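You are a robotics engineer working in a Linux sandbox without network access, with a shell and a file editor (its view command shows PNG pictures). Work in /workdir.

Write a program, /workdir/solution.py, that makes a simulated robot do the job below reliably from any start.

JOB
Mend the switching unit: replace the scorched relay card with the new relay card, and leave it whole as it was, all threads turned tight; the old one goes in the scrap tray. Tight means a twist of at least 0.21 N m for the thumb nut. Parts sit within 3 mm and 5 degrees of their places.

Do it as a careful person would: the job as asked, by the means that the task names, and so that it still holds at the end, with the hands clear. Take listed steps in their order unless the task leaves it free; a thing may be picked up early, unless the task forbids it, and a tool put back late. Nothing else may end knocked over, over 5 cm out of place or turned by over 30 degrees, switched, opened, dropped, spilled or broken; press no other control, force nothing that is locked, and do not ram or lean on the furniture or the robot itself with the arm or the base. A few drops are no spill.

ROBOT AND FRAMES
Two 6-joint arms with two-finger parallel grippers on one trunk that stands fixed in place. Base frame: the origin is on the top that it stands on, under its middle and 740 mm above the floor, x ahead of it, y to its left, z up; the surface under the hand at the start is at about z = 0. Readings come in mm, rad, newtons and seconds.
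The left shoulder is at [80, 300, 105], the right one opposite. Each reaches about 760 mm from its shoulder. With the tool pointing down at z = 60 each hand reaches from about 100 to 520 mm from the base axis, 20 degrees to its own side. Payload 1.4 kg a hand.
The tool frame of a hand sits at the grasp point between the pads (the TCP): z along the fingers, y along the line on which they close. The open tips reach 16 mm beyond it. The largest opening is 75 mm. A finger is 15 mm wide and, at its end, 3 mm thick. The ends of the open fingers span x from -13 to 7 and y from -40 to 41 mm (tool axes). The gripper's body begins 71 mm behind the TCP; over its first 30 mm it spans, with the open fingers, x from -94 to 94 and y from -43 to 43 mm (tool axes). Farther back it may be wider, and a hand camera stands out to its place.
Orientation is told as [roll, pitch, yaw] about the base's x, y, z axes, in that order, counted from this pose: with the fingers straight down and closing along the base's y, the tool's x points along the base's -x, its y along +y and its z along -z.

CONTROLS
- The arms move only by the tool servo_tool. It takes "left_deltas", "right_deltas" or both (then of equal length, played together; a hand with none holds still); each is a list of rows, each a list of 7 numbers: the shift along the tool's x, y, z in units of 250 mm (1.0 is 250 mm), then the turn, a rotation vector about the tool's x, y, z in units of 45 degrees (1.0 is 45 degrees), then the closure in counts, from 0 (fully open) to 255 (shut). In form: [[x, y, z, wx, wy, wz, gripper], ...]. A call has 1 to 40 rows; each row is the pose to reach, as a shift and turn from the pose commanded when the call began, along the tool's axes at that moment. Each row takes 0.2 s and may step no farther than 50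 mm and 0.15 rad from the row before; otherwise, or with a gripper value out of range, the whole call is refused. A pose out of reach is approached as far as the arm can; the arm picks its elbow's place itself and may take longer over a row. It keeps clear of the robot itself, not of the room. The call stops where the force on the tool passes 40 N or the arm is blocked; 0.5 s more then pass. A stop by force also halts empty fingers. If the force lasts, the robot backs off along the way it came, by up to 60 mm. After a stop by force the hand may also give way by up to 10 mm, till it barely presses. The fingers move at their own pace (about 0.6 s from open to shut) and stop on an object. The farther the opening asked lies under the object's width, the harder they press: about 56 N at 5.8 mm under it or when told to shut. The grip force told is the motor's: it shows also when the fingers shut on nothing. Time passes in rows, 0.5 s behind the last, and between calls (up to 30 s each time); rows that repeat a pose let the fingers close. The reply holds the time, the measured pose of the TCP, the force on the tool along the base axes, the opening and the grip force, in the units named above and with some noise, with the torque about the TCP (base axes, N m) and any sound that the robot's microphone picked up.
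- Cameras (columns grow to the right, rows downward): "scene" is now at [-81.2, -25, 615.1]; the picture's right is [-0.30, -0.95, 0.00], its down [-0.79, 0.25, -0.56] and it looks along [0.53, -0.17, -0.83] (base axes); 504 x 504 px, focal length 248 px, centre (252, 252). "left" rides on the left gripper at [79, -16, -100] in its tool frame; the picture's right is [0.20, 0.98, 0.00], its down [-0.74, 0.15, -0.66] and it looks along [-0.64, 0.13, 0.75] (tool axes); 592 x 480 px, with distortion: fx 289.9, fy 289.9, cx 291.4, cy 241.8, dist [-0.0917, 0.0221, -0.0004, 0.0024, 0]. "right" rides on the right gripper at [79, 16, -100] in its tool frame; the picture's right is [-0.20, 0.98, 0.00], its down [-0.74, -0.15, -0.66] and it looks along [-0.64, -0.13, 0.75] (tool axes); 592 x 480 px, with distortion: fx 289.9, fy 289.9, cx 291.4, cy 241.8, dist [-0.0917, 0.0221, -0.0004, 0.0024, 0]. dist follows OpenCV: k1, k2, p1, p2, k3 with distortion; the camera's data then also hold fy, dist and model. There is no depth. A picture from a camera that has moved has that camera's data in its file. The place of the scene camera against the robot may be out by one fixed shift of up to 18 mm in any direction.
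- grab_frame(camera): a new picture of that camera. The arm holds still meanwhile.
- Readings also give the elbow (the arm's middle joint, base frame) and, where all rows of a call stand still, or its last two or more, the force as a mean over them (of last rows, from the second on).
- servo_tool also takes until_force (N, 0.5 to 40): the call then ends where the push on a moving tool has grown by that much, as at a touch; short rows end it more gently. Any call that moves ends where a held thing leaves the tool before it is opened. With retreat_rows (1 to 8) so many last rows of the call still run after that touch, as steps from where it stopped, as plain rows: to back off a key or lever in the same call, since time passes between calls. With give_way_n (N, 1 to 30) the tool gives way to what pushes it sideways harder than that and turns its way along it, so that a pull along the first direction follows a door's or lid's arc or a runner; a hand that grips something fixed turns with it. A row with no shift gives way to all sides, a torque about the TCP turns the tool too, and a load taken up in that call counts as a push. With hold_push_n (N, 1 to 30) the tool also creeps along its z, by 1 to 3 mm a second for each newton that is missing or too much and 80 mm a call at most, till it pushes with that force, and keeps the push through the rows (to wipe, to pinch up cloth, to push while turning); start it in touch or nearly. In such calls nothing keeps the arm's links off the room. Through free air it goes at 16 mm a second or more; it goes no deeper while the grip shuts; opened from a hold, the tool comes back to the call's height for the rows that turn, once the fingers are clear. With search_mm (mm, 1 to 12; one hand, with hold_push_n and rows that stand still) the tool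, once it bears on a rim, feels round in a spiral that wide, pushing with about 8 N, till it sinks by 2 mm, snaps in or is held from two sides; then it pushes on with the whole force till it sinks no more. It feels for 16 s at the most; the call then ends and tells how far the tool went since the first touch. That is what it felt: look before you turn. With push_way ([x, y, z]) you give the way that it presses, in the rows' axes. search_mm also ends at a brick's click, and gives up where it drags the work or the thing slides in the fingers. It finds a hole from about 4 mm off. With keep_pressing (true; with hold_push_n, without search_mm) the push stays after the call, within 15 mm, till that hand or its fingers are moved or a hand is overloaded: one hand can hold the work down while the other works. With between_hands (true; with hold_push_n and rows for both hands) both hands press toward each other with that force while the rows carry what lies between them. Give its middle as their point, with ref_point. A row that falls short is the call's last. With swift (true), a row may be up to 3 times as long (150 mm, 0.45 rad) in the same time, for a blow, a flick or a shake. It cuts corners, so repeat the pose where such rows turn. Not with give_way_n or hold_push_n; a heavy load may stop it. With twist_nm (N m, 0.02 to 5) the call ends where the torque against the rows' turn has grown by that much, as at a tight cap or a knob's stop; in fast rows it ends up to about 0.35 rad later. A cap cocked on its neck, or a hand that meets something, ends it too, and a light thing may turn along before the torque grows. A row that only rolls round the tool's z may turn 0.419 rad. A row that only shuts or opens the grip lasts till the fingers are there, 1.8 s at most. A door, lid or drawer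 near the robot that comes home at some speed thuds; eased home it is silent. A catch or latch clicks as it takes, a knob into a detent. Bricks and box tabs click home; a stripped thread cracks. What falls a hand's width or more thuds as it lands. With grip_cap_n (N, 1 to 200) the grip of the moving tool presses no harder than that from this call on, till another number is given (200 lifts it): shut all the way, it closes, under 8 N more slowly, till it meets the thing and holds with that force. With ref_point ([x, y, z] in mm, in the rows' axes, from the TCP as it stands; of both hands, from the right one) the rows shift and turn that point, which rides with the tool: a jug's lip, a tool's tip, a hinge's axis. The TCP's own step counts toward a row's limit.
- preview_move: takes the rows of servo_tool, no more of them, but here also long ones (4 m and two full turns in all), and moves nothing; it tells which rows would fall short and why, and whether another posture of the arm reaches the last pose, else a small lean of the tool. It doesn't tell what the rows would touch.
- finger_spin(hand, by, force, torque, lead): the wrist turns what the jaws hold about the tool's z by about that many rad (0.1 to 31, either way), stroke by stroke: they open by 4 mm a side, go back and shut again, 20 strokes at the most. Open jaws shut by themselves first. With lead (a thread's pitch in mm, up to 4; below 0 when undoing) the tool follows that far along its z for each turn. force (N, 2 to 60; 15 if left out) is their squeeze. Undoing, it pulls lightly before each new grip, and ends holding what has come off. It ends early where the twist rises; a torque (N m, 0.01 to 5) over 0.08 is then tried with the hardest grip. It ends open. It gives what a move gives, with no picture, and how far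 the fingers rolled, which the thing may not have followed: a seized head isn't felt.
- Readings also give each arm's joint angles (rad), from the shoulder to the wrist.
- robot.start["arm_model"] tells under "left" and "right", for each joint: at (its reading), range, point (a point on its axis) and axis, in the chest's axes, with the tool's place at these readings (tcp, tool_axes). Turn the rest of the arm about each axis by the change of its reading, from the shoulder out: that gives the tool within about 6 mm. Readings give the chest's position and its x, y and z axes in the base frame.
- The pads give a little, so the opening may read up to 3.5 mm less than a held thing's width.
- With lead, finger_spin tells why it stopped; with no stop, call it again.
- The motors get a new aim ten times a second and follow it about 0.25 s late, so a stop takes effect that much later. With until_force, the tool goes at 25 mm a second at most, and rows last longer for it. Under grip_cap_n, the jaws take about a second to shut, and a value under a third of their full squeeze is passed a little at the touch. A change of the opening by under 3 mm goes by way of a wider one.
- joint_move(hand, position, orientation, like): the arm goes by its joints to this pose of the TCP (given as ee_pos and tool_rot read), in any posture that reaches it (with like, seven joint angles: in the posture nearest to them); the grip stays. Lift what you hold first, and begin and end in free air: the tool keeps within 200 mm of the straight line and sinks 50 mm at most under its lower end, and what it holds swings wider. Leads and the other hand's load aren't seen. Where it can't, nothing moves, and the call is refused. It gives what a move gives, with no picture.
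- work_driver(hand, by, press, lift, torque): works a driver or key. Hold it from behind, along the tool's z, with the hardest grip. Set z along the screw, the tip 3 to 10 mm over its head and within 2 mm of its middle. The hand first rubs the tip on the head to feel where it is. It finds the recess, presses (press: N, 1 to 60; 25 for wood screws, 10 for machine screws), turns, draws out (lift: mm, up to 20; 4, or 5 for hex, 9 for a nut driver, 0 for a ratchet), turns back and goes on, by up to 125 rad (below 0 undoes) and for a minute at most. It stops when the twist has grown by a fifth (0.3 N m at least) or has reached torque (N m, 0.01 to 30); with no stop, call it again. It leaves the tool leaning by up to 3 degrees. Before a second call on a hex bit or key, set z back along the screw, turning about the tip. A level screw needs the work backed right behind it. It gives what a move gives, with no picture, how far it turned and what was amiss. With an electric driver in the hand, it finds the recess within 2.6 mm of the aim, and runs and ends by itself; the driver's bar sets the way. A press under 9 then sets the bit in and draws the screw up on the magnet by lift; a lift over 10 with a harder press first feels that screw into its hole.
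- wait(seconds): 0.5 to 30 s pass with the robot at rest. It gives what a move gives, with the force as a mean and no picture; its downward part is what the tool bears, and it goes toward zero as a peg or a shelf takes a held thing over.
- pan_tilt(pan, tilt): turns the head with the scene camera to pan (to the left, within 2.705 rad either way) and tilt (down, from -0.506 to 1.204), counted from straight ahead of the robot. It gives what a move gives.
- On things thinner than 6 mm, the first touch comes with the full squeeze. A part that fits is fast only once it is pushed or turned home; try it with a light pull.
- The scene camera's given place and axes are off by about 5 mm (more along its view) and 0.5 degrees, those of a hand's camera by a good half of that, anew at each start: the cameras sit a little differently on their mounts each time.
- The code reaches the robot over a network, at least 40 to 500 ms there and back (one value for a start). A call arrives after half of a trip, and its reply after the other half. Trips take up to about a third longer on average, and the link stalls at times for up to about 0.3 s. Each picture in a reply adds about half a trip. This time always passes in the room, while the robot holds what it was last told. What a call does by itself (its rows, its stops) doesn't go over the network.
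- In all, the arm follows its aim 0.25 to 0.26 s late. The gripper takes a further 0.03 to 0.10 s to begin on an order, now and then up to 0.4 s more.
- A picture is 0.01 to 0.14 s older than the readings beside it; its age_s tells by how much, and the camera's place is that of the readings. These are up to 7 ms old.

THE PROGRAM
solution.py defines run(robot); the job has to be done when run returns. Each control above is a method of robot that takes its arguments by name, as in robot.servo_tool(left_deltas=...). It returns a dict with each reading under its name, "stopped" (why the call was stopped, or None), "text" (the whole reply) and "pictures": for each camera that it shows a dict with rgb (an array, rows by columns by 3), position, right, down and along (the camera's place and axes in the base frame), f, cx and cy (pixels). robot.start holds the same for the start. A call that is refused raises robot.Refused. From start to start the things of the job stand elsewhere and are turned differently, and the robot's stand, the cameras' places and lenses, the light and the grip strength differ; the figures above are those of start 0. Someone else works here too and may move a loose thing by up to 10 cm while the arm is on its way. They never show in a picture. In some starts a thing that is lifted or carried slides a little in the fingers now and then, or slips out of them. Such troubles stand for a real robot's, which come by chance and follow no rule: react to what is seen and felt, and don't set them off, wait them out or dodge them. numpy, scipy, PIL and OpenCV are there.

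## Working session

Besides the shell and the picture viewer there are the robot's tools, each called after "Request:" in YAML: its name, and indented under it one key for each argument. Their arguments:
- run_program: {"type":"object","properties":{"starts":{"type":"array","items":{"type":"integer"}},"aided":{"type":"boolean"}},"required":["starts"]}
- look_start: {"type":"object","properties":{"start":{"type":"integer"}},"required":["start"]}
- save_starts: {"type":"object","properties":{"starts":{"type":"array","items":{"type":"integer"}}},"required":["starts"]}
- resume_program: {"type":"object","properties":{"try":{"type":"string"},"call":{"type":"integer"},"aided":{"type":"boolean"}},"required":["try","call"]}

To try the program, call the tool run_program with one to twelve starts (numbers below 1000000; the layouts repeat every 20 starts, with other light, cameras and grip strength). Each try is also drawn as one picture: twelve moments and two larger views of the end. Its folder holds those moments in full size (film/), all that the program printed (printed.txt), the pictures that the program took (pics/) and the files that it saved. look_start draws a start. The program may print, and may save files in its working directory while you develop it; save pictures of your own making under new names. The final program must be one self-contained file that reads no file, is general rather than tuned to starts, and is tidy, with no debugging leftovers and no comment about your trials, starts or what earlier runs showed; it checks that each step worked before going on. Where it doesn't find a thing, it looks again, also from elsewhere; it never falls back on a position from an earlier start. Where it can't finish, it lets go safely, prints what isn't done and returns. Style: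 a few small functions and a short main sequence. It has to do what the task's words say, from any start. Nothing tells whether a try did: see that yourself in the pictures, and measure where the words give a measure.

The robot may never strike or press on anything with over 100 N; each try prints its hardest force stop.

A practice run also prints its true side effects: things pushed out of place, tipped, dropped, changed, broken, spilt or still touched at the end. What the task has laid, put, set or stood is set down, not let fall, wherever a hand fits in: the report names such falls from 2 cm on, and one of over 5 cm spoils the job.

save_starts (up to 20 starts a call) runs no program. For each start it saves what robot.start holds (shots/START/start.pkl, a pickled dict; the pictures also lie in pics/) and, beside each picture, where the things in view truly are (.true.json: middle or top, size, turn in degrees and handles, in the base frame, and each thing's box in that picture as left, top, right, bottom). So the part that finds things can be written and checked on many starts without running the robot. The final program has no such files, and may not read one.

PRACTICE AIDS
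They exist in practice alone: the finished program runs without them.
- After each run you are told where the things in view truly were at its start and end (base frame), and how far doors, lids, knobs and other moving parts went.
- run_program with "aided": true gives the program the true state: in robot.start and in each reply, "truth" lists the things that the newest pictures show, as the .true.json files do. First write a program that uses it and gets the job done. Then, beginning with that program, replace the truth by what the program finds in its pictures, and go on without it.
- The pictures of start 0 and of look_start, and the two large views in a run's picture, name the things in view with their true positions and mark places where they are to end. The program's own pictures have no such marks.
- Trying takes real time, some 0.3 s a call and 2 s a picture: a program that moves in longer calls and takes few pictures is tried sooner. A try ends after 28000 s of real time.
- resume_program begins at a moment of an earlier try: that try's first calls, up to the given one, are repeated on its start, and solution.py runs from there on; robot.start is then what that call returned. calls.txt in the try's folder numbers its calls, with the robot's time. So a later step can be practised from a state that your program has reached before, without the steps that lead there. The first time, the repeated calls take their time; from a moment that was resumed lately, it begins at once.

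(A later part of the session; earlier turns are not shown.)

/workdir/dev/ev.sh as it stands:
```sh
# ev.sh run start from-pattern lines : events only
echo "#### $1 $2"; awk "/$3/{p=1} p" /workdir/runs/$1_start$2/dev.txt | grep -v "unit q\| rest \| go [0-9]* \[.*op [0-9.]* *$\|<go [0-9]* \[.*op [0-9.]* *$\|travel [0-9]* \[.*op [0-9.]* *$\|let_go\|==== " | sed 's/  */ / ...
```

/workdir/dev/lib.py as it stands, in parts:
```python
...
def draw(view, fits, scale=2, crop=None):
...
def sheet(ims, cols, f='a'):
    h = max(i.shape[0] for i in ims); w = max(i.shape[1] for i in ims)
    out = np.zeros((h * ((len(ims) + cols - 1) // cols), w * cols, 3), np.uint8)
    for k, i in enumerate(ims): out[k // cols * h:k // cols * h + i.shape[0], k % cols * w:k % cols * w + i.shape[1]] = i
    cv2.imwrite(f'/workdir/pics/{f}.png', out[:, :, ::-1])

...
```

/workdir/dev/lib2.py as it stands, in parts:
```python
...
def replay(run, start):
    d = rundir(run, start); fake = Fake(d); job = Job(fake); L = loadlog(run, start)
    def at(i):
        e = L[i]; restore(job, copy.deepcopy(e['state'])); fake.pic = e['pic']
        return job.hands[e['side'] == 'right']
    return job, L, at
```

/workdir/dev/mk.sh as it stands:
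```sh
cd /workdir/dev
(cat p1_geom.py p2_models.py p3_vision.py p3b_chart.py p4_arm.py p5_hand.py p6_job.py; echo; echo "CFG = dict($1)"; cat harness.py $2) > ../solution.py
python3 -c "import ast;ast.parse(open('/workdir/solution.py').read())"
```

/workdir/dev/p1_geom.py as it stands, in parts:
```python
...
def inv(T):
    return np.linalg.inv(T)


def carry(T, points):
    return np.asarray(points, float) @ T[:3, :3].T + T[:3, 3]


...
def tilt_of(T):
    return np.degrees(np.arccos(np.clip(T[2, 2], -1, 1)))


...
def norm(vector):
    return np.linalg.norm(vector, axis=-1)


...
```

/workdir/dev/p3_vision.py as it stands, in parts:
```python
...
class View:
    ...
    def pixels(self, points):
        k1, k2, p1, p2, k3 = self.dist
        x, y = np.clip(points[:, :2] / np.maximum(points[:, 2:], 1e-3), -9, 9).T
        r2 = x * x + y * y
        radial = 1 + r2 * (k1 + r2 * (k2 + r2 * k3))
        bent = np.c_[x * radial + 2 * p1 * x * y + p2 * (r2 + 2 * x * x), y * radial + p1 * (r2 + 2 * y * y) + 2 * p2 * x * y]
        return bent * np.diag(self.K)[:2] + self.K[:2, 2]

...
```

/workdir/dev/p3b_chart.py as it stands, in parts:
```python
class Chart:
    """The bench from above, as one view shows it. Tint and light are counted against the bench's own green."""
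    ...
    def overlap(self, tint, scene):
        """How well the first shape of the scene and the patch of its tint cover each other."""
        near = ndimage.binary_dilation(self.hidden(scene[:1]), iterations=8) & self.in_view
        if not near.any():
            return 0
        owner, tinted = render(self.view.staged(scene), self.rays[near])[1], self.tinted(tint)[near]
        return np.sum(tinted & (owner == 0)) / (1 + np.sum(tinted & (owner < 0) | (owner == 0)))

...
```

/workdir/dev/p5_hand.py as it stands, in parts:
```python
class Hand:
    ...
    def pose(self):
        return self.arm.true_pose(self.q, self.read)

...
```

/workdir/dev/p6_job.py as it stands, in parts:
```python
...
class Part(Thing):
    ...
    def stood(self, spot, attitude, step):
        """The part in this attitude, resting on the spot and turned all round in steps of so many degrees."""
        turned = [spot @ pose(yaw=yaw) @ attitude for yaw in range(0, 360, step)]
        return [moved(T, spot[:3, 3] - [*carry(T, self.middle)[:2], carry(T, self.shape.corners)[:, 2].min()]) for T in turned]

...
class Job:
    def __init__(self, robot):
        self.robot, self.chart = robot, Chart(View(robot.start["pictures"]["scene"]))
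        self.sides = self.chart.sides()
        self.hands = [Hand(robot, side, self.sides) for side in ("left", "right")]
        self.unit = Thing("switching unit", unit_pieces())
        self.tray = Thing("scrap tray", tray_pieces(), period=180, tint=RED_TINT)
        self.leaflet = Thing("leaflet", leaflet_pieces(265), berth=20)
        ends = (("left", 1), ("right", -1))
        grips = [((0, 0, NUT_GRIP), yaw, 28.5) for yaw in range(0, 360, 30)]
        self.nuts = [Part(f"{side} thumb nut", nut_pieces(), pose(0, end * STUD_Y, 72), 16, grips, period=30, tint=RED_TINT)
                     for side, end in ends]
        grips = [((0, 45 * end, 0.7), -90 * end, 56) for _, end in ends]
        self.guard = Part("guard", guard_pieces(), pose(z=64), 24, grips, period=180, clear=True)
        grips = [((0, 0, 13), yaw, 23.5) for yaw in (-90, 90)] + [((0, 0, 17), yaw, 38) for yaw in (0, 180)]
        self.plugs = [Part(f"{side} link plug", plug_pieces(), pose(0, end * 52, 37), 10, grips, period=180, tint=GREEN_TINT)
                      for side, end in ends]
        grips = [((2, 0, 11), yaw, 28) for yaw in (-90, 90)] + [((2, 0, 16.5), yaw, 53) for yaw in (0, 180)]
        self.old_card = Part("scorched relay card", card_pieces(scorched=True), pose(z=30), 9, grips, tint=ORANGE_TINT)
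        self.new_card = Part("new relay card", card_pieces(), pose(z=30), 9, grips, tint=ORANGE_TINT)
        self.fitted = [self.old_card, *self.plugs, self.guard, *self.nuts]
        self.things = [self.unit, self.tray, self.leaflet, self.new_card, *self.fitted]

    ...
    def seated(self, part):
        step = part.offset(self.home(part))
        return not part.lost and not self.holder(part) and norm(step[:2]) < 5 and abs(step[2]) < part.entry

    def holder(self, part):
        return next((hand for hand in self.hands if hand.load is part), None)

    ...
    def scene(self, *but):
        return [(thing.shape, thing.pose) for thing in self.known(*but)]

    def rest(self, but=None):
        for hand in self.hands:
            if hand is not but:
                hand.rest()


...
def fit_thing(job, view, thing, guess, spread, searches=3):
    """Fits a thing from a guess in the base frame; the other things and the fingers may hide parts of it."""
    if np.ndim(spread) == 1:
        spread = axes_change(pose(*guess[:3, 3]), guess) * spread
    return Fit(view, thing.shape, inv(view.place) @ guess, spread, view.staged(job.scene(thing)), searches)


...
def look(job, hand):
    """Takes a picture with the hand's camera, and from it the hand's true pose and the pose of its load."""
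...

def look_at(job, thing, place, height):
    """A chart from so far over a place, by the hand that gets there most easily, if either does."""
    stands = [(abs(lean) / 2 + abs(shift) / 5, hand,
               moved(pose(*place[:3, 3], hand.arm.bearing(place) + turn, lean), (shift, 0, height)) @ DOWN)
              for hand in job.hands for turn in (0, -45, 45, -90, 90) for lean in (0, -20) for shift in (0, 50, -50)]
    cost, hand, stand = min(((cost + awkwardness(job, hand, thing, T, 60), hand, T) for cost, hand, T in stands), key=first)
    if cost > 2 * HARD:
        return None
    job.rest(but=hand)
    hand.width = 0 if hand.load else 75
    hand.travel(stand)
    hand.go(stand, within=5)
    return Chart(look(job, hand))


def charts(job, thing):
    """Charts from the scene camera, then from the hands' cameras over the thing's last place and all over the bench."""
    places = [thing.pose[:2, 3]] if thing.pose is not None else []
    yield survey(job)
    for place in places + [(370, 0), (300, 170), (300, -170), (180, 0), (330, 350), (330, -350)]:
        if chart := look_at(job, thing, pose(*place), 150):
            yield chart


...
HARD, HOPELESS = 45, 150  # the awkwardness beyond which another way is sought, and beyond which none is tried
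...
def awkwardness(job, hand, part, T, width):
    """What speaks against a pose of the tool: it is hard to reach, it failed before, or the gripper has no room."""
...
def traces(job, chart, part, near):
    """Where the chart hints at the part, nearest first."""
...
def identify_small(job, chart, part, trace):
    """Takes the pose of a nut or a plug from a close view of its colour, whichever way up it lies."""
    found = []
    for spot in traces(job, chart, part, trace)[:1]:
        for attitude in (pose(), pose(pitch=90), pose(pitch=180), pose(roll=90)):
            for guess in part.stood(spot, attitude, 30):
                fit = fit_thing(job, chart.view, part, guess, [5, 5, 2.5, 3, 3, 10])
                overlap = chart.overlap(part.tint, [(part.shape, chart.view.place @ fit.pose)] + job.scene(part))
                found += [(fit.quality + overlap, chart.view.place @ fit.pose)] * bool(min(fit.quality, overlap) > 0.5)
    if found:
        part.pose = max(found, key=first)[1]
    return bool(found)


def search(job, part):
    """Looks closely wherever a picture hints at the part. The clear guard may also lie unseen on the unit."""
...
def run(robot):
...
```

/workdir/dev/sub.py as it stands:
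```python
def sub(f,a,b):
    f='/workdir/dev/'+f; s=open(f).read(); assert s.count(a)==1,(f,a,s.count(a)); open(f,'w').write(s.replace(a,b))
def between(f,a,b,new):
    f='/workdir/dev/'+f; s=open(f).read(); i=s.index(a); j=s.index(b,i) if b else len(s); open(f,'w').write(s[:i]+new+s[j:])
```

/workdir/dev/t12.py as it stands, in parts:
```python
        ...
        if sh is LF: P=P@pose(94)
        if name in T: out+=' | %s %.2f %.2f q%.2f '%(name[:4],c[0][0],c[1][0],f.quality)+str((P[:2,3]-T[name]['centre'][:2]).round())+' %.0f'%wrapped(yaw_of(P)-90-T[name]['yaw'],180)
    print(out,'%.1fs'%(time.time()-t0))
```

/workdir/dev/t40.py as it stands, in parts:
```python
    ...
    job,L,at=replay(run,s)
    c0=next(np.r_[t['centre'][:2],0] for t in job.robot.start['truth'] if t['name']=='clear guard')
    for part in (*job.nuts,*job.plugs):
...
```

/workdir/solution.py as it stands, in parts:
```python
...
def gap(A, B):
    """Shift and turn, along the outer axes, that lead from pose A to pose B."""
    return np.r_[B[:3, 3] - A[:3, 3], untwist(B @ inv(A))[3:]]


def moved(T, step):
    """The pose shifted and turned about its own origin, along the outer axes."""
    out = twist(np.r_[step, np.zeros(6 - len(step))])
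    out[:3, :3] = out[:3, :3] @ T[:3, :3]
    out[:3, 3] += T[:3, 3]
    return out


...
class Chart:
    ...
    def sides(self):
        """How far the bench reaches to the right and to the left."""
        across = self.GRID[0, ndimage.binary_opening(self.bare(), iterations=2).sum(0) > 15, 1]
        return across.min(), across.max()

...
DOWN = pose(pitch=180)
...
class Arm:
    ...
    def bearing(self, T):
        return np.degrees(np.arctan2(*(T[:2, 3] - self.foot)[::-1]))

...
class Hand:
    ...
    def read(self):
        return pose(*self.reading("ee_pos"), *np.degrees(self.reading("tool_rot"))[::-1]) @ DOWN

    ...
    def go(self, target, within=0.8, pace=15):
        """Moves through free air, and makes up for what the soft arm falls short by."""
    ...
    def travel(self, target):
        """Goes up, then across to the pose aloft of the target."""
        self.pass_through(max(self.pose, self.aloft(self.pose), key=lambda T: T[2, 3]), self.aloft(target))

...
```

```bash
cd /workdir/runs; head -5 031_start165/calls.txt | cut -c1-250; ls 031_start165 031_start165/pics | head -20; for r in 035 036; do grep -h "plan .*relay card" ${r}_start*/dev.txt | awk '{print}' | sed 's/  */ /g; s/\[ /[/g' | cut -c1-90; done | awk '{z=$9; w=($0 ~ / (-?90\.?) ?\]/)?"deep":"shallow"; print $2,w}' | sort | uniq -c; grep -h "plan .*relay card" 035_start*/dev.txt | sed 's/  */ /g; s/\[ /[/g' | cut -c1-110
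```

```text
1 1.8 s pan_tilt
2 3.1 s servo_tool
3 5.8 s servo_tool
4 5.9 s grab_frame
5 13.8 s grab_frame
031_start165:
calls.txt
film
film.png
pics
printed.txt
solution.py

031_start165/pics:
000_left.json
000_left.png
000_right.json
000_right.png
000_scene.json
000_scene.png
005_scene.json
005_scene.png
006_scene.json
006_scene.png
007_scene.json
     24 new deep
     12 new shallow
     21 scorched deep
      1 scorched shallow
 plan scorched relay card 6.2 right [2. -3.6 26.8 0. -14. 90. ] [283.7 -302.6 4. 0. 0. -3. ]
 plan new relay card 51.2 left [2. 0. 25.8 0. 0. -90. ] [345.6 14.6 30. 0. -0. -0.1]
 plan new relay card 7.5 left [2. 0. 25.8 0. 0. -90. ] [150. 12. 0. 0. 0. -0.1]
 plan new relay card 3.7 left [2. 3.6 26.8 0. -14. -90. ] [345.6 14.6 30. 0. -0. -0.1]
 plan scorched relay card 5.4 right [2. -3.6 26.8 0. -14. 90. ] [289.8 -316.1 4. 0. 0. 3.7]
 plan new relay card 10.4 left [2. 3.6 26.8 0. -14. -90. ] [336.5 -42.3 30. -0. -0. -0.2]
 plan scorched relay card 0.6 right [2. -0. 25.8 0. 0. 90. ] [287.7 -332.1 4. 0. 0. 6.4]
 plan new relay card 5.3 left [2. 3.6 26.8 0. -14. -90. ] [276.7 -45. 30. -0. -0. -0.4]
 plan scorched relay card 0.1 right [2. -0. 25.8 0. 0. 90. ] [391.6 -374. 4. 0. 0. -2.9]
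 plan new relay card 13.7 left [-1.6 0. 32.3 0. -14. 0. ] [289.3 -49.5 30. -0. -0. -0. ]
 plan scorched relay card 0.7 right [2. -0. 25.8 0. 0. 90. ] [295.5 -365.1 4. -0. 0. -27.9]
 plan new relay card 15.7 left [-1.6 0. 32.3 0. -14. 0. ] [246.1 -79.9 30. 0. 0. 0. ]
 plan scorched relay card 22.4 right [2. -3.6 26.8 0. -14. 90. ] [195.5 -202. 4. -0. 0. -7.9]
 plan new relay card 4.4 left [2. 3.6 26.8 0. -14. -90. ] [334.7 20.1 30. -0. -0. 0. ]
 plan scorched relay card 11.5 right [2. -3.6 26.8 0. -14. 90. ] [221.3 -214.4 4. -0. 0. 18.6]
 plan new relay card 74.3 left [2. -3.6 26.8 0. 14. -90. ] [338.3 52.2 30. 0. -0. 0.1]
 plan new relay card 3.7 left [2. -0. 25.8 0. 0. 90. ] [438. 360. 0. 0. 0. 0.1]
 plan new relay card 0.2 left [2. 0. 25.8 0. 0. -90. ] [338.3 52.2 30. 0. -0. 0.1]
 plan scorched relay card 8.4 right [2. -3.6 26.8 0. -14. 90. ] [252.5 -208.7 4. -0. 0. -6.5]
 plan new relay card 3.3 left [2. 0. 25.8 0. 0. -90. ] [343.5 45.4 30. -0. 0. 0.3]
 plan scorched relay card 15.3 right [2. 0. 31.3 0. 0. 0. ] [198.4 -412. 4. 0. 0. -0.4]
 plan new relay card 33.1 left [2. -0. 31.3 0. 0. 180. ] [241.6 -92.1 30. 0. 0. 0.6]
 plan scorched relay card 3.0 right [2. -0. 25.8 0. 0. 90. ] [263.9 -349.5 4. 0. 0. -23.2]
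 plan new relay card 51.9 left [2. -0. 31.3 0. 0. 180. ] [230.6 -81.2 30. 0. 0. 0.6]
 plan new relay card 30.6 left [2. 0. 31.3 0. 0. 0. ] [276. 336. 0. 0. 0. 0.6]
 plan new relay card 14.9 left [-1.6 0. 32.3 0. -14. 0. ] [230.6 -81.2 30. 0. 0. 0.6]
 plan scorched relay card 5.3 right [2. -3.6 26.8 0. -14. 90. ] [370.8 -253.1 4. -0. 0. -7.6]
 plan new relay card 12.0 left [2. 3.6 26.8 0. -14. -90. ] [350.9 72.8 30. 0. -0. -0. ]
 plan scorched relay card 10.0 right [2. -6.5 26.9 -0. -26. 90. ] [343.3 -227.4 4. -0. 0. -7.6]
 plan new relay card 9.3 left [2. 0. 31.3 0. 0. 0. ] [347.2 102.2 30. 0. -0. 0.2]
```

```bash
cd /workdir/dev; cat > t42.py <<'E'
from lib2 import *
ims=[]
for s,i,name in ((200,13,'left thumb nut'),(189,30,'left link plug'),(190,61,'left link plug')):
    job,L,at=replay(36,s); part=next(t for t in job.things if t.name==name)
    c0=next(np.r_[t['centre'][:2],0] for t in job.robot.start['truth'] if t['name']=='clear guard')
    h=at(i); ch=Chart(look(job,h))
    ts=[t for t in L[i]['truth'] if 'centre' in t and t['name'].split()[-1]==part.name.split()[-1]]
    others=[o for o in (*job.nuts,*job.plugs) if o is not part]
    p,t=max([(carry(job.unit.pose,np.array(t['centre'])-c0),t) for t in ts],key=lambda e:min(norm(e[0]-carry(o.pose,o.middle)) for o in others))
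    spot=traces(job,ch,part,pose(*p))[0]; print(s,'true',p,t['tilt'],'spot',spot[:3,3])
    res=[]
    for k,att in enumerate((pose(), pose(pitch=30), pose(pitch=90), pose(pitch=180), pose(roll=90))):
        found=[]
        for g in part.stood(spot,att,30):
            for spread in ([5,5,2.5,3,3,10],):
                fit=fit_thing(job,ch.view,part,g,spread); P=ch.view.place@fit.pose
                found.append((fit.quality+ch.overlap(part.tint,[(part.shape,P)]+job.scene(part)),P,fit))
        found.sort(key=first,reverse=True)
        sc,P,fit=found[0]; print('  att',k,'%.2f q%.2f'%(sc,fit.quality),carry(P,[0,0,part.shape.corners[:,2].max()/2])-p,'%.0f'%tilt_of(P),end=' -> ')
        r=[]
        for _,P,_ in found[:3]:
            fit=fit_thing(job,ch.view,part,P,[5,5,7,10,10,10]); P=ch.view.place@fit.pose
            r.append((fit.quality+ch.overlap(part.tint,[(part.shape,P)]+job.scene(part)),P,fit))
        sc,P,fit=max(r,key=first); print('%.2f q%.2f'%(sc,fit.quality),carry(P,[0,0,part.shape.corners[:,2].max()/2])-p,'%.0f'%tilt_of(P))
        c=ch.view.pixels(carry(inv(ch.view.place),[p]))[0]
        ims.append(draw(ch.view,[fit],2.4,[c[0]-50,c[1]-50,c[0]+50,c[1]+50]))
sheet(ims,5)
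E
python3 t42.py
```

```text
200 true [251.54  -0.98  88.  ] 28 spot [253.8    1.36  72.  ]
  att 0 1.15 q0.37 [ 3.78  1.41 -8.45] 1 -> 1.28 q0.49 [ 3.02  1.15 -7.47] 6
  att 1 1.72 q0.84 [ 0.41  1.23 -3.57] 29 -> 1.84 q0.96 [-0.66 -0.31 -0.17] 28
  att 2 1.12 q0.35 [-1.02  3.49 -1.78] 90 -> 1.16 q0.35 [ 0.67  0.26 -1.61] 93
  att 3 1.28 q0.50 [ 4.07  1.91 -8.84] 179 -> 1.52 q0.71 [ 3.73  1.9  -8.3 ] 170
  att 4 1.13 q0.31 [ 1.44  1.69 -1.64] 90 -> 1.11 q0.27 [ 1.3   1.63 -1.78] 93
189 true [315.63  88.65  43.  ] 90 spot [310.56  82.91  23.8 ]
  att 0 1.14 q0.21 [-2.2  -2.37 -6.46] 1 -> 1.30 q0.40 [-1.49 -2.46 -5.34] 6
  att 1 1.11 q0.22 [-4.34 -0.55 -4.36] 30 -> 1.21 q0.32 [-4.75 -1.32 -5.94] 32
  att 2 1.33 q0.43 [-3.66 -4.68 -7.31] 90 -> 1.44 q0.52 [-3.96 -5.08 -8.99] 93
  att 3 1.54 q0.61 [-2.7  -5.19 -6.14] 179 -> 1.55 q0.62 [-2.81 -4.87 -5.64] 178
  att 4 1.51 q0.53 [-0.16 -0.17 -0.5 ] 90 -> 1.53 q0.59 [-1.81 -1.55 -0.92] 91
190 true [462.11 221.8   12.  ] 90 spot [463.48 220.05   0.  ]
  att 0 1.19 q0.29 [-2.16  1.16  0.46] 0 -> 1.21 q0.31 [-2.79  1.12  0.11] 2
  att 1 1.17 q0.38 [-4.34  1.68  2.72] 31 -> 1.17 q0.37 [-4.65  1.86  2.66] 30
  att 2 1.48 q0.55 [ 1.34 -0.24 -1.23] 90 -> 1.50 q0.57 [ 1.33 -0.21 -1.47] 91
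  att 3 1.63 q0.75 [-0.11 -0.18  0.88] 180 -> 1.64 q0.75 [-0.35 -0.09  1.4 ] 178
  att 4 0.96 q0.28 [-8.84  0.91  5.6 ] 90 -> 0.98 q0.30 [-9.3   1.5   4.24] 93
```

View /workdir/pics/a.png

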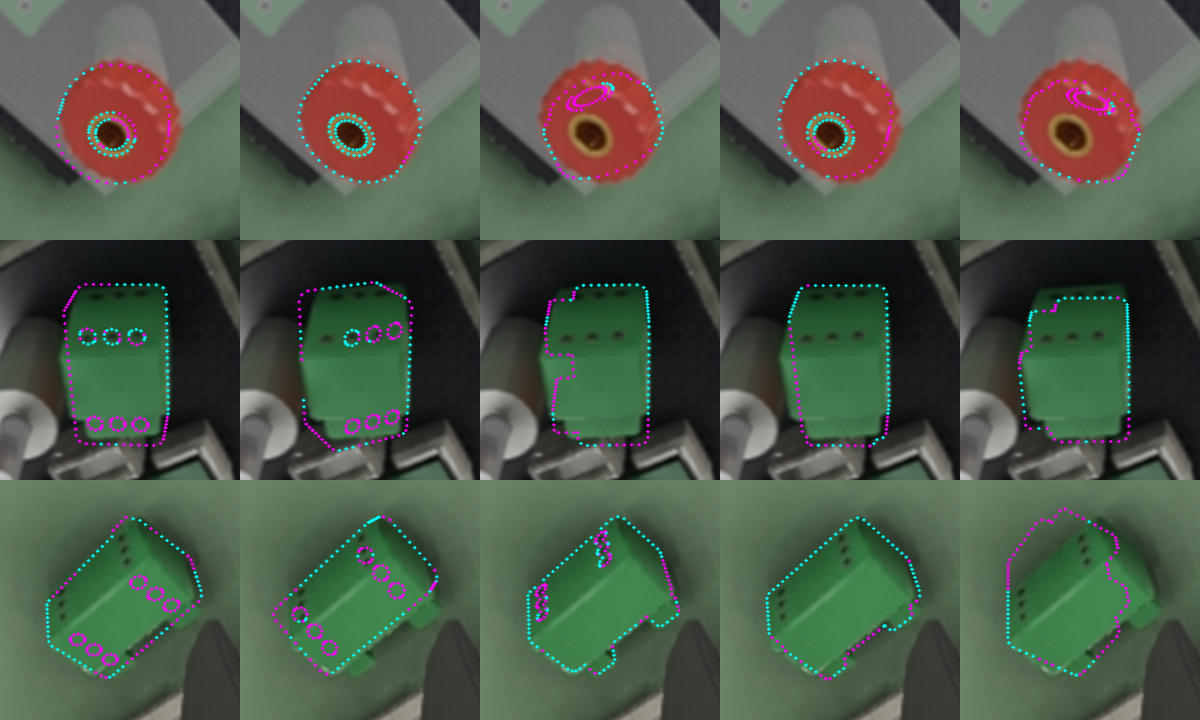

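```bash
cd /workdir/dev; cp ../solution.py final_v2.py; cat > e8.py <<'E'
from sub import *
f='p6_job.py'
sub(f,"for attitude in (pose(), pose(pitch=90), pose(pitch=180), pose(roll=90)):","for attitude in [pose(pitch=tilt) for tilt in (0, 30, 90, 180)] + [pose(roll=90)]:")
sub(f,"""        return not part.lost and not self.holder(part) and norm(step[:2]) < 5 and abs(step[2]) < part.entry
""","""        in_place = norm(step[:2]) < 5 and abs(step[2]) < part.entry and tilt_of(part.pose) < 15
        return in_place and not part.lost and not self.holder(part)
""")
sub(f,"        self.sides = self.chart.sides()\n","        self.sides, self.viewpoints = self.chart.sides(), []\n")
between(f,"def look_at(job","def charts(",'''def look_at(job, thing, place, height):
    """A chart from so far over a place, if a hand gets there, and from a new side if the place was looked at before."""
    stands = [(abs(lean) / 2 + abs(shift) / 5, hand,
               moved(pose(*place[:3, 3], hand.arm.bearing(place) + turn, lean), (shift, 0, height)) @ DOWN)
              for hand in job.hands for turn in (0, -45, 45, -90, 90) for lean in (0, -20) for shift in (0, 50, -50)]
    stands = [(cost + 12 * any(norm(gap(T, used)) < 55 for used in job.viewpoints), hand, T) for cost, hand, T in stands]
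    cost, hand, stand = min(((cost + awkwardness(job, hand, thing, T, 60), hand, T) for cost, hand, T in stands), key=first)
    if cost > 2 * HARD:
        return None
    job.viewpoints.append(stand)
    job.rest(but=hand)
    hand.width = 0 if hand.load else 75
    hand.travel(stand)
    hand.go(stand, within=5)
    return Chart(look(job, hand))


''')
E
python3 e8.py; python3 - <<'E'
import re,subprocess
cfg=[]
for s,p,step,stop in ((200,12,4,5),(189,29,7,8)):
    d='/workdir/runs/036_start%d/'%s
    n=int(re.search(r'(\d+) PIC %d '%p,open(d+'dev.txt').read())[1]); t=float(open(d+'calls.txt').read().splitlines()[n-1].split()[1])
    cfg.append(dict(t=t,resume=(36,s,step),pic=p,stop=stop)); print(s,n,t)
subprocess.run(['sh','mk.sh','any=%r'%cfg])
E
```

```text
200 86 203.9
189 196 392.1
```

Request:
resume_program:
  try: "036_start200"
  call: 86
  aided: true

```text
start 200: the program ran to its end; ended at 265 s after 25 calls; force stops 0; side effects: none; picture: runs/037_start200/film.png
truly, at the start (base frame, mm): relay card middle [286.0, 124.0, 18.0], turned 172.0 degrees; clear guard middle [238.0, -92.0, 68.0], turned -90.0 degrees; link plug middle [238.0, -40.0, 50.0], turned -90.0 degrees; thumb nut middle [238.0, 6.0, 79.0], turned -90.0 degrees; link plug middle [238.0, -144.0, 50.0], turned -90.0 degrees; thumb nut middle [238.0, -190.0, 79.0], turned -90.0 degrees; scorched relay card middle [238.0, -92.0, 41.0], turned -90.0 degrees; scrap tray top [285.0, -374.0, 4.0], turned -117.0 degrees; scrap tray middle [285.0, -374.0, 15.0], turned -117.0 degrees; leaflet middle [494.0, -28.0, 133.0], turned -83.0 degrees
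truly, at the end (base frame, mm): relay card middle [286.0, 124.0, 18.0], turned 172.0 degrees; clear guard middle [238.0, -92.0, 68.0], turned -90.0 degrees; link plug middle [238.0, -40.0, 50.0], turned -90.0 degrees; thumb nut middle [211.0, 78.0, 8.0], turned 46.0 degrees; link plug middle [238.0, -144.0, 50.0], turned -90.0 degrees; thumb nut middle [238.0, -190.0, 79.0], turned -90.0 degrees; scorched relay card middle [238.0, -92.0, 41.0], turned -90.0 degrees; scrap tray top [285.0, -374.0, 4.0], turned -117.0 degrees; scrap tray middle [285.0, -374.0, 15.0], turned -117.0 degrees; leaflet middle [494.0, -28.0, 133.0], turned -83.0 degrees
The switching unit is mended.
calls 111 pics 8 real 111 cpu 11 last step 5
```

Request:
resume_program:
  try: "036_start189"
  call: 196
  aided: true

```text
start 189: the program ran to its end; ended at 806 s after 71 calls; force stops 1, the hardest at 42 N; side effects: none; picture: runs/038_start189/film.png
truly, at the start (base frame, mm): relay card middle [242.0, 345.0, 14.0], turned 73.0 degrees; clear guard middle [288.0, 8.0, 68.0], turned -90.0 degrees; link plug middle [288.0, 60.0, 50.0], turned -90.0 degrees; thumb nut middle [288.0, 106.0, 79.0], turned -90.0 degrees; link plug middle [288.0, -44.0, 50.0], turned -90.0 degrees; thumb nut middle [288.0, -90.0, 79.0], turned -90.0 degrees; scorched relay card middle [288.0, 8.0, 41.0], turned -90.0 degrees; scrap tray top [256.0, -299.0, 4.0], turned -110.0 degrees; scrap tray middle [256.0, -299.0, 15.0], turned -110.0 degrees; leaflet middle [503.0, 46.0, 133.0], turned -97.0 degrees
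truly, at the end (base frame, mm): relay card middle [242.0, 345.0, 14.0], turned 73.0 degrees; clear guard middle [177.0, 11.0, 4.0], turned -90.0 degrees; link plug middle [313.0, 100.0, 43.0], turned -81.0 degrees; thumb nut middle [212.0, 179.0, 8.0], turned 50.0 degrees; link plug middle [288.0, -44.0, 50.0], turned -90.0 degrees; thumb nut middle [208.0, -157.0, 8.0], turned 67.0 degrees; scorched relay card middle [288.0, 8.0, 41.0], turned -90.0 degrees; scrap tray top [256.0, -299.0, 4.0], turned -110.0 degrees; scrap tray middle [256.0, -299.0, 15.0], turned -110.0 degrees; leaflet middle [503.0, 46.0, 133.0], turned -97.0 degrees
Mishap: the left hand was held up on its way.
Mishap: there is no safe way to move the left link plug.
Mishap: there is no safe way to move the left link plug.
Mishap: the left hand was held up on its way.
Mishap: there is no safe way to move the left link plug.
Mishap: the right hand was held up on its way.
Mishap: the left hand was held up on its way.
Mishap: there is no safe way to move the left link plug.
Not done: taking off the left link plug; finding the unit, the tray and the new card
calls 267 pics 25 real 765 cpu 480 last step 7
```

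```bash
cd /workdir/dev; sh ev.sh 038 189 "step 7" 45 | grep -v " rest \|PIC\|SEARCH\|identify" | cut -c1-150
```

```text
#### 038 189
 left link plug q0.61 n46 [22.2 87 49.9 -179.9 -0.6 -25.7] d [0 0 0 0 0 0.] err [-2.7 -5 -6.2] true yaw 9.0 tilt 90
 plan left link plug 158.1 left [0 8.1 4.5 180 36 -90 ] [371.4 274.6 25.8 107.9 0.6 154 ]
 plan left link plug 115.7 left [0 0 1.9 -180 0 90 ] [377.8 288.1 26.2 179.9 0.6 154 ]
!!!! TROUBLE the left hand was held up on its way
 left link plug q0.62 n43 [21 79.5 41.8 89.5 0.2 159 ] d [0 0 0 0 0 0.] err [0.7 -0.3 -1.1] true yaw 9.0 tilt 90
 plan left link plug 197.7 left [0 11.2 23.8 0 -54 -90 ] [370.3 247.6 4.7 17.5 0.2 158.7]
 plan left link plug 196.4 left [0 11.2 23.8 0 -54 -90 ] [328.3 152.4 19.1 89.5 0.2 173.7]
!!!! TROUBLE there is no safe way to move the left link plug
 left link plug q0.82 n66 [21.1 80.4 42.4 89.9 -0.3 160.6] d [0 0 0 0 0 -0.] err [0.5 0.7 -0.6] true yaw 9.0 tilt 90
 plan left link plug 206.8 left [0 11.2 23.8 0 -54 -90 ] [370.3 247.5 4.8 17.9 -0.3 160.3]
 plan left link plug 205.5 left [0 11.2 23.8 0 -54 -90 ] [328.7 152.4 19.1 89.9 -0.3 175.3]
!!!! TROUBLE there is no safe way to move the left link plug
 left link plug q0.58 n33 [20.7 82 40.9 90.7 0.6 146.3] d [0 0 0 0 0 0.] err [3 0.8 -2.2] true yaw 9.0 tilt 90
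 plan left link plug 90.2 left [0 11.2 23.8 0 -54 -90 ] [375.3 211.7 5.1 18.7 0.6 146.1]
 plan left link plug 60.3 left [0 13.1 19.9 0 -72 -90 ] [354.9 189.2 19.5 90.7 0.6 161.1]
 left link plug q0.42 n31 [18.2 82 40.9 90.6 1.1 147.7] d [-2.5 0 -0.1 -0.1 -0.5 1.3] err [0.2 1 -2.3] true yaw 9.0 tilt 90
 left link plug q0.83 n68 [19.1 81.3 40.9 90.6 2.8 152.3] d [-1.6 -0.7 -0.1 -1 -1.9 6 ] err [0.2 0.8 -2.3] true yaw 9.0 tilt 90
233 t608 L go 3 [316.7 99.5 80.9 -3.6 21.8 62.1] op 40.9 stopped in row 3 (left hand): the force on the tool passed its limit at 42 N (the readings ar
!!!! TROUBLE the left hand was held up on its way
```

```bash
cd /workdir/dev; sh mk.sh ""
```

```text
(no output)
```

Request:
run_program:
  starts: [201,202,203,204,205,206,207,208,209,210,211,212]

```text
start 201: the program ran to its end; ended at 1052 s after 611 calls; force stops 0; side effects: none; picture: runs/039_start201/film.png
truly, at the start (base frame, mm): relay card middle [403.0, 280.0, 17.0], turned -56.0 degrees; clear guard middle [338.0, 8.0, 68.0], turned -90.0 degrees; link plug middle [338.0, 60.0, 50.0], turned -90.0 degrees; thumb nut middle [338.0, 106.0, 79.0], turned -90.0 degrees; link plug middle [338.0, -44.0, 50.0], turned -90.0 degrees; thumb nut middle [338.0, -90.0, 79.0], turned -90.0 degrees; scorched relay card middle [338.0, 8.0, 41.0], turned -90.0 degrees; scrap tray top [200.0, -209.0, 4.0], turned -98.0 degrees; scrap tray middle [200.0, -209.0, 15.0], turned -98.0 degrees; leaflet middle [577.0, -123.0, 133.0], turned -97.0 degrees
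truly, at the end (base frame, mm): relay card middle [338.0, 8.0, 41.0], turned -90.0 degrees; clear guard middle [338.0, 8.0, 67.0], turned -90.0 degrees; link plug middle [338.0, 60.0, 50.0], turned -90.0 degrees; thumb nut middle [338.0, 106.0, 79.0], turned 25.0 degrees; link plug middle [338.0, -44.0, 50.0], turned -90.0 degrees; thumb nut middle [338.0, -90.0, 79.0], turned -83.0 degrees; scorched relay card middle [202.0, -208.0, 15.0], turned -98.0 degrees; scrap tray top [200.0, -210.0, 4.0], turned -98.0 degrees; scrap tray middle [200.0, -210.0, 15.0], turned -98.0 degrees; leaflet middle [577.0, -123.0, 133.0], turned -97.0 degrees
Mishap: the scorched relay card slipped out of the fingers.
The switching unit is mended.
calls 611 pics 121 real 860 cpu 73 last step 16

start 202: the program ran to its end; ended at 1154 s after 580 calls; force stops 0; side effects: none; picture: runs/039_start202/film.png
truly, at the start (base frame, mm): relay card middle [426.0, 234.0, 11.0], turned 112.0 degrees; clear guard middle [338.0, 58.0, 68.0], turned -90.0 degrees; link plug middle [338.0, 110.0, 50.0], turned -90.0 degrees; thumb nut middle [338.0, 156.0, 79.0], turned -90.0 degrees; link plug middle [338.0, 6.0, 50.0], turned -90.0 degrees; thumb nut middle [338.0, -40.0, 79.0], turned -90.0 degrees; scorched relay card middle [338.0, 58.0, 41.0], turned -90.0 degrees; scrap tray top [223.0, -201.0, 4.0], turned -72.0 degrees; scrap tray middle [223.0, -201.0, 15.0], turned -72.0 degrees; leaflet middle [618.0, 71.0, 133.0], turned -89.0 degrees
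truly, at the end (base frame, mm): relay card middle [338.0, 58.0, 41.0], turned -90.0 degrees; clear guard middle [339.0, 59.0, 67.0], turned -90.0 degrees; link plug middle [338.0, 110.0, 50.0], turned -90.0 degrees; thumb nut middle [338.0, 156.0, 79.0], turned 8.0 degrees; link plug middle [338.0, 6.0, 50.0], turned -90.0 degrees; thumb nut middle [338.0, -40.0, 79.0], turned -93.0 degrees; scorched relay card middle [222.0, -202.0, 15.0], turned -72.0 degrees; scrap tray top [223.0, -201.0, 4.0], turned -72.0 degrees; scrap tray middle [223.0, -201.0, 15.0], turned -72.0 degrees
The switching unit is mended.
calls 580 pics 116 real 904 cpu 76 last step 16

start 203: the program ran to its end; ended at 881 s after 578 calls; force stops 0; side effects: none; picture: runs/039_start203/film.png
truly, at the start (base frame, mm): relay card middle [271.0, 212.0, 13.0], turned 8.0 degrees; clear guard middle [338.0, 58.0, 68.0], turned -90.0 degrees; link plug middle [338.0, 110.0, 50.0], turned -90.0 degrees; thumb nut middle [338.0, 156.0, 79.0], turned -90.0 degrees; link plug middle [338.0, 6.0, 50.0], turned -90.0 degrees; thumb nut middle [338.0, -40.0, 79.0], turned -90.0 degrees; scorched relay card middle [338.0, 58.0, 41.0], turned -90.0 degrees; scrap tray top [247.0, -194.0, 4.0], turned -95.0 degrees; scrap tray middle [247.0, -194.0, 15.0], turned -95.0 degrees; leaflet middle [568.0, 3.0, 133.0], turned -75.0 degrees
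truly, at the end (base frame, mm): relay card middle [338.0, 58.0, 41.0], turned -90.0 degrees; clear guard middle [338.0, 59.0, 67.0], turned -90.0 degrees; link plug middle [338.0, 110.0, 50.0], turned -90.0 degrees; thumb nut middle [338.0, 156.0, 79.0], turned 10.0 degrees; link plug middle [338.0, 6.0, 50.0], turned -90.0 degrees; thumb nut middle [338.0, -40.0, 79.0], turned 41.0 degrees; scorched relay card middle [246.0, -195.0, 15.0], turned -96.0 degrees; scrap tray top [247.0, -194.0, 4.0], turned -95.0 degrees; scrap tray middle [247.0, -194.0, 15.0], turned -95.0 degrees; leaflet middle [568.0, 3.0, 133.0], turned -75.0 degrees
The switching unit is mended.
calls 578 pics 117 real 729 cpu 59 last step 16

start 204: the program ran to its end; ended at 1066 s after 565 calls; force stops 0; side effects: none; picture: runs/039_start204/film.png
truly, at the start (base frame, mm): relay card middle [296.0, 238.0, 13.0], turned 103.0 degrees; clear guard middle [238.0, -92.0, 68.0], turned -90.0 degrees; link plug middle [238.0, -40.0, 50.0], turned -90.0 degrees; thumb nut middle [238.0, 6.0, 79.0], turned -90.0 degrees; link plug middle [238.0, -144.0, 50.0], turned -90.0 degrees; thumb nut middle [238.0, -190.0, 79.0], turned -90.0 degrees; scorched relay card middle [238.0, -92.0, 41.0], turned -90.0 degrees; scrap tray middle [191.0, -411.0, 15.0], turned -92.0 degrees; leaflet middle [448.0, -72.0, 133.0], turned -100.0 degrees
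truly, at the end (base frame, mm): relay card middle [238.0, -92.0, 41.0], turned -90.0 degrees; clear guard middle [238.0, -91.0, 67.0], turned -90.0 degrees; link plug middle [238.0, -40.0, 50.0], turned -90.0 degrees; thumb nut middle [238.0, 6.0, 79.0], turned 11.0 degrees; link plug middle [238.0, -144.0, 50.0], turned -90.0 degrees; thumb nut middle [238.0, -190.0, 79.0], turned 178.0 degrees; scorched relay card middle [191.0, -410.0, 15.0], turned -93.0 degrees; scrap tray top [191.0, -411.0, 4.0], turned -92.0 degrees; scrap tray middle [191.0, -411.0, 15.0], turned -92.0 degrees; leaflet middle [448.0, -72.0, 133.0], turned -100.0 degrees
The switching unit is mended.
calls 565 pics 108 real 818 cpu 64 last step 16

start 205: the program ran to its end; ended at 1092 s after 577 calls; force stops 0; side effects: none; picture: runs/039_start205/film.png
truly, at the start (base frame, mm): relay card middle [145.0, 167.0, 13.0], turned 139.0 degrees; clear guard middle [238.0, -92.0, 68.0], turned -90.0 degrees; link plug middle [238.0, -40.0, 50.0], turned -90.0 degrees; thumb nut middle [238.0, 6.0, 79.0], turned -90.0 degrees; link plug middle [238.0, -144.0, 50.0], turned -90.0 degrees; thumb nut middle [238.0, -190.0, 79.0], turned -90.0 degrees; scorched relay card middle [238.0, -92.0, 41.0], turned -90.0 degrees; scrap tray top [269.0, -361.0, 4.0], turned -115.0 degrees; scrap tray middle [269.0, -361.0, 15.0], turned -115.0 degrees; leaflet middle [467.0, 32.0, 133.0], turned -82.0 degrees
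truly, at the end (base frame, mm): relay card middle [238.0, -92.0, 41.0], turned -90.0 degrees; clear guard middle [238.0, -93.0, 67.0], turned -90.0 degrees; link plug middle [238.0, -40.0, 50.0], turned -90.0 degrees; thumb nut middle [238.0, 6.0, 79.0], turned 7.0 degrees; link plug middle [238.0, -144.0, 50.0], turned -90.0 degrees; thumb nut middle [238.0, -190.0, 79.0], turned 11.0 degrees; scorched relay card middle [269.0, -361.0, 15.0], turned -115.0 degrees; scrap tray top [269.0, -361.0, 4.0], turned -115.0 degrees; scrap tray middle [269.0, -361.0, 15.0], turned -115.0 degrees; leaflet middle [467.0, 32.0, 133.0], turned -82.0 degrees
The switching unit is mended.
calls 577 pics 118 real 990 cpu 113 last step 16

start 206: the program ran to its end; ended at 968 s after 545 calls; force stops 0; side effects: none; picture: runs/039_start206/film.png
truly, at the start (base frame, mm): relay card middle [266.0, 337.0, 13.0], turned 109.0 degrees; clear guard middle [338.0, 58.0, 68.0], turned -90.0 degrees; link plug middle [338.0, 110.0, 50.0], turned -90.0 degrees; thumb nut middle [338.0, 156.0, 79.0], turned -90.0 degrees; link plug middle [338.0, 6.0, 50.0], turned -90.0 degrees; thumb nut middle [338.0, -40.0, 79.0], turned -90.0 degrees; scorched relay card middle [338.0, 58.0, 41.0], turned -90.0 degrees; scrap tray top [357.0, -264.0, 4.0], turned -96.0 degrees; scrap tray middle [357.0, -264.0, 15.0], turned -96.0 degrees; leaflet middle [602.0, 38.0, 133.0], turned -90.0 degrees
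truly, at the end (base frame, mm): relay card middle [337.0, 58.0, 41.0], turned -90.0 degrees; clear guard middle [337.0, 59.0, 67.0], turned -90.0 degrees; link plug middle [338.0, 110.0, 50.0], turned -90.0 degrees; thumb nut middle [338.0, 156.0, 79.0], turned 11.0 degrees; link plug middle [338.0, 6.0, 50.0], turned -90.0 degrees; thumb nut middle [338.0, -40.0, 79.0], turned 33.0 degrees; scorched relay card middle [357.0, -264.0, 15.0], turned -96.0 degrees; scrap tray top [357.0, -264.0, 4.0], turned -96.0 degrees; scrap tray middle [357.0, -264.0, 15.0], turned -96.0 degrees
The switching unit is mended.
calls 545 pics 110 real 741 cpu 58 last step 16

start 207: the program ran to its end; ended at 940 s after 583 calls; force stops 0; side effects: none; picture: runs/039_start207/film.png
truly, at the start (base frame, mm): relay card middle [299.0, 432.0, 17.0], turned -144.0 degrees; clear guard middle [338.0, 108.0, 68.0], turned -90.0 degrees; link plug middle [338.0, 160.0, 50.0], turned -90.0 degrees; thumb nut middle [338.0, 206.0, 79.0], turned -90.0 degrees; link plug middle [338.0, 56.0, 50.0], turned -90.0 degrees; thumb nut middle [338.0, 10.0, 79.0], turned -90.0 degrees; scorched relay card middle [338.0, 108.0, 41.0], turned -90.0 degrees; scrap tray top [332.0, -217.0, 4.0], turned -97.0 degrees; scrap tray middle [332.0, -217.0, 15.0], turned -97.0 degrees; leaflet middle [545.0, 100.0, 133.0], turned -85.0 degrees
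truly, at the end (base frame, mm): relay card middle [338.0, 108.0, 41.0], turned -90.0 degrees; clear guard middle [339.0, 109.0, 67.0], turned -90.0 degrees; link plug middle [338.0, 160.0, 50.0], turned -90.0 degrees; thumb nut middle [338.0, 206.0, 79.0], turned 34.0 degrees; link plug middle [338.0, 56.0, 50.0], turned -90.0 degrees; thumb nut middle [338.0, 10.0, 79.0], turned 9.0 degrees; scorched relay card middle [332.0, -218.0, 15.0], turned -97.0 degrees; scrap tray top [332.0, -217.0, 4.0], turned -97.0 degrees; scrap tray middle [332.0, -217.0, 15.0], turned -97.0 degrees
The switching unit is mended.
calls 583 pics 114 real 737 cpu 61 last step 16

start 208: the program ran to its end; ended at 1176 s after 604 calls; force stops 0; side effects: none; picture: runs/039_start208/film.png
truly, at the start (base frame, mm): relay card middle [264.0, 292.0, 13.0], turned -165.0 degrees; clear guard middle [338.0, 108.0, 68.0], turned -90.0 degrees; link plug middle [338.0, 160.0, 50.0], turned -90.0 degrees; thumb nut middle [338.0, 206.0, 79.0], turned -90.0 degrees; link plug middle [338.0, 56.0, 50.0], turned -90.0 degrees; thumb nut middle [338.0, 10.0, 79.0], turned -90.0 degrees; scorched relay card middle [338.0, 108.0, 41.0], turned -90.0 degrees; scrap tray top [265.0, -210.0, 4.0], turned -86.0 degrees; scrap tray middle [265.0, -210.0, 15.0], turned -86.0 degrees; leaflet middle [572.0, 53.0, 133.0], turned -94.0 degrees
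truly, at the end (base frame, mm): relay card middle [338.0, 108.0, 41.0], turned -90.0 degrees; clear guard middle [337.0, 109.0, 67.0], turned -90.0 degrees; link plug middle [338.0, 160.0, 50.0], turned -90.0 degrees; thumb nut middle [338.0, 206.0, 79.0], turned 40.0 degrees; link plug middle [338.0, 56.0, 50.0], turned -90.0 degrees; thumb nut middle [338.0, 10.0, 79.0], turned -2.0 degrees; scorched relay card middle [264.0, -213.0, 15.0], turned -86.0 degrees; scrap tray top [265.0, -210.0, 4.0], turned -86.0 degrees; scrap tray middle [265.0, -210.0, 15.0], turned -86.0 degrees; leaflet middle [572.0, 53.0, 133.0], turned -94.0 degrees
Mishap: the guard slipped out of the fingers.
The switching unit is mended.
calls 604 pics 120 real 895 cpu 65 last step 16

start 209: the program ran to its end; ended at 929 s after 558 calls; force stops 0; side effects: none; picture: runs/039_start209/film.png
truly, at the start (base frame, mm): relay card middle [242.0, 345.0, 14.0], turned 73.0 degrees; clear guard middle [288.0, 8.0, 68.0], turned -90.0 degrees; link plug middle [288.0, 60.0, 50.0], turned -90.0 degrees; thumb nut middle [288.0, 106.0, 79.0], turned -90.0 degrees; link plug middle [288.0, -44.0, 50.0], turned -90.0 degrees; thumb nut middle [288.0, -90.0, 79.0], turned -90.0 degrees; scorched relay card middle [288.0, 8.0, 41.0], turned -90.0 degrees; scrap tray top [256.0, -299.0, 4.0], turned -110.0 degrees; scrap tray middle [256.0, -299.0, 15.0], turned -110.0 degrees; leaflet middle [503.0, 46.0, 133.0], turned -97.0 degrees
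truly, at the end (base frame, mm): relay card middle [288.0, 8.0, 41.0], turned -90.0 degrees; clear guard middle [288.0, 8.0, 67.0], turned -90.0 degrees; link plug middle [288.0, 60.0, 50.0], turned -90.0 degrees; thumb nut middle [288.0, 106.0, 79.0], turned 28.0 degrees; link plug middle [288.0, -44.0, 50.0], turned -90.0 degrees; thumb nut middle [288.0, -90.0, 79.0], turned 9.0 degrees; scorched relay card middle [257.0, -300.0, 15.0], turned -110.0 degrees; scrap tray top [256.0, -299.0, 4.0], turned -110.0 degrees; scrap tray middle [256.0, -299.0, 15.0], turned -110.0 degrees; leaflet middle [503.0, 46.0, 133.0], turned -97.0 degrees
Mishap: the right link plug is no longer where it was.
The switching unit is mended.
calls 558 pics 112 real 741 cpu 63 last step 16

start 210: the program ran to its end; ended at 994 s after 559 calls; force stops 0; side effects: none; picture: runs/039_start210/film.png
truly, at the start (base frame, mm): relay card middle [414.0, 264.0, 11.0], turned 44.0 degrees; clear guard middle [338.0, 58.0, 68.0], turned -90.0 degrees; link plug middle [338.0, 110.0, 50.0], turned -90.0 degrees; thumb nut middle [338.0, 156.0, 79.0], turned -90.0 degrees; link plug middle [338.0, 6.0, 50.0], turned -90.0 degrees; thumb nut middle [338.0, -40.0, 79.0], turned -90.0 degrees; scorched relay card middle [338.0, 58.0, 41.0], turned -90.0 degrees; scrap tray top [245.0, -184.0, 4.0], turned -92.0 degrees; scrap tray middle [245.0, -184.0, 15.0], turned -92.0 degrees; leaflet middle [606.0, 74.0, 133.0], turned -88.0 degrees
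truly, at the end (base frame, mm): relay card middle [339.0, 58.0, 41.0], turned -90.0 degrees; clear guard middle [339.0, 58.0, 67.0], turned -90.0 degrees; link plug middle [338.0, 110.0, 50.0], turned -90.0 degrees; thumb nut middle [338.0, 156.0, 79.0], turned 11.0 degrees; link plug middle [338.0, 6.0, 50.0], turned -90.0 degrees; thumb nut middle [338.0, -40.0, 79.0], turned -170.0 degrees; scorched relay card middle [245.0, -187.0, 15.0], turned -93.0 degrees; scrap tray top [245.0, -184.0, 4.0], turned -92.0 degrees; scrap tray middle [245.0, -184.0, 15.0], turned -92.0 degrees
The switching unit is mended.
calls 559 pics 109 real 776 cpu 64 last step 16

start 211: the program ran to its end; ended at 1034 s after 546 calls; force stops 0; side effects: none; picture: runs/039_start211/film.png
truly, at the start (base frame, mm): relay card middle [206.0, 112.0, 18.0], turned -163.0 degrees; clear guard middle [238.0, -92.0, 68.0], turned -90.0 degrees; link plug middle [238.0, -40.0, 50.0], turned -90.0 degrees; thumb nut middle [238.0, 6.0, 79.0], turned -90.0 degrees; link plug middle [238.0, -144.0, 50.0], turned -90.0 degrees; thumb nut middle [238.0, -190.0, 79.0], turned -90.0 degrees; scorched relay card middle [238.0, -92.0, 41.0], turned -90.0 degrees; scrap tray top [309.0, -384.0, 4.0], turned -71.0 degrees; scrap tray middle [309.0, -384.0, 15.0], turned -71.0 degrees; leaflet middle [476.0, -29.0, 133.0], turned -75.0 degrees
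truly, at the end (base frame, mm): relay card middle [238.0, -91.0, 41.0], turned -90.0 degrees; clear guard middle [238.0, -92.0, 67.0], turned -90.0 degrees; link plug middle [238.0, -40.0, 50.0], turned -90.0 degrees; thumb nut middle [238.0, 6.0, 79.0], turned 1.0 degrees; link plug middle [238.0, -144.0, 50.0], turned -90.0 degrees; thumb nut middle [238.0, -190.0, 79.0], turned 16.0 degrees; scorched relay card middle [307.0, -385.0, 15.0], turned 108.0 degrees; scrap tray top [309.0, -384.0, 4.0], turned -71.0 degrees; scrap tray middle [309.0, -384.0, 15.0], turned -71.0 degrees; leaflet middle [476.0, -29.0, 133.0], turned -75.0 degrees
The switching unit is mended.
calls 546 pics 105 real 817 cpu 86 last step 16

start 212: the program ran to its end; ended at 1003 s after 570 calls; force stops 0; side effects: none; picture: runs/039_start212/film.png
truly, at the start (base frame, mm): relay card middle [330.0, 309.0, 17.0], turned 151.0 degrees; clear guard middle [338.0, -42.0, 68.0], turned -90.0 degrees; link plug middle [338.0, 10.0, 50.0], turned -90.0 degrees; thumb nut middle [338.0, 56.0, 79.0], turned -90.0 degrees; link plug middle [338.0, -94.0, 50.0], turned -90.0 degrees; thumb nut middle [338.0, -140.0, 79.0], turned -90.0 degrees; scorched relay card middle [338.0, -42.0, 41.0], turned -90.0 degrees; scrap tray top [259.0, -326.0, 4.0], turned -73.0 degrees; scrap tray middle [259.0, -326.0, 15.0], turned -73.0 degrees; leaflet middle [574.0, -87.0, 133.0], turned -87.0 degrees
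truly, at the end (base frame, mm): relay card middle [338.0, -42.0, 41.0], turned -90.0 degrees; clear guard middle [339.0, -43.0, 67.0], turned -90.0 degrees; link plug middle [338.0, 10.0, 50.0], turned -90.0 degrees; thumb nut middle [338.0, 56.0, 79.0], turned 20.0 degrees; link plug middle [338.0, -94.0, 50.0], turned -90.0 degrees; thumb nut middle [338.0, -140.0, 79.0], turned 11.0 degrees; scorched relay card middle [259.0, -327.0, 15.0], turned -73.0 degrees; scrap tray top [259.0, -326.0, 4.0], turned -73.0 degrees; scrap tray middle [259.0, -326.0, 15.0], turned -73.0 degrees
The switching unit is mended.
calls 570 pics 113 real 805 cpu 73 last step 16
```

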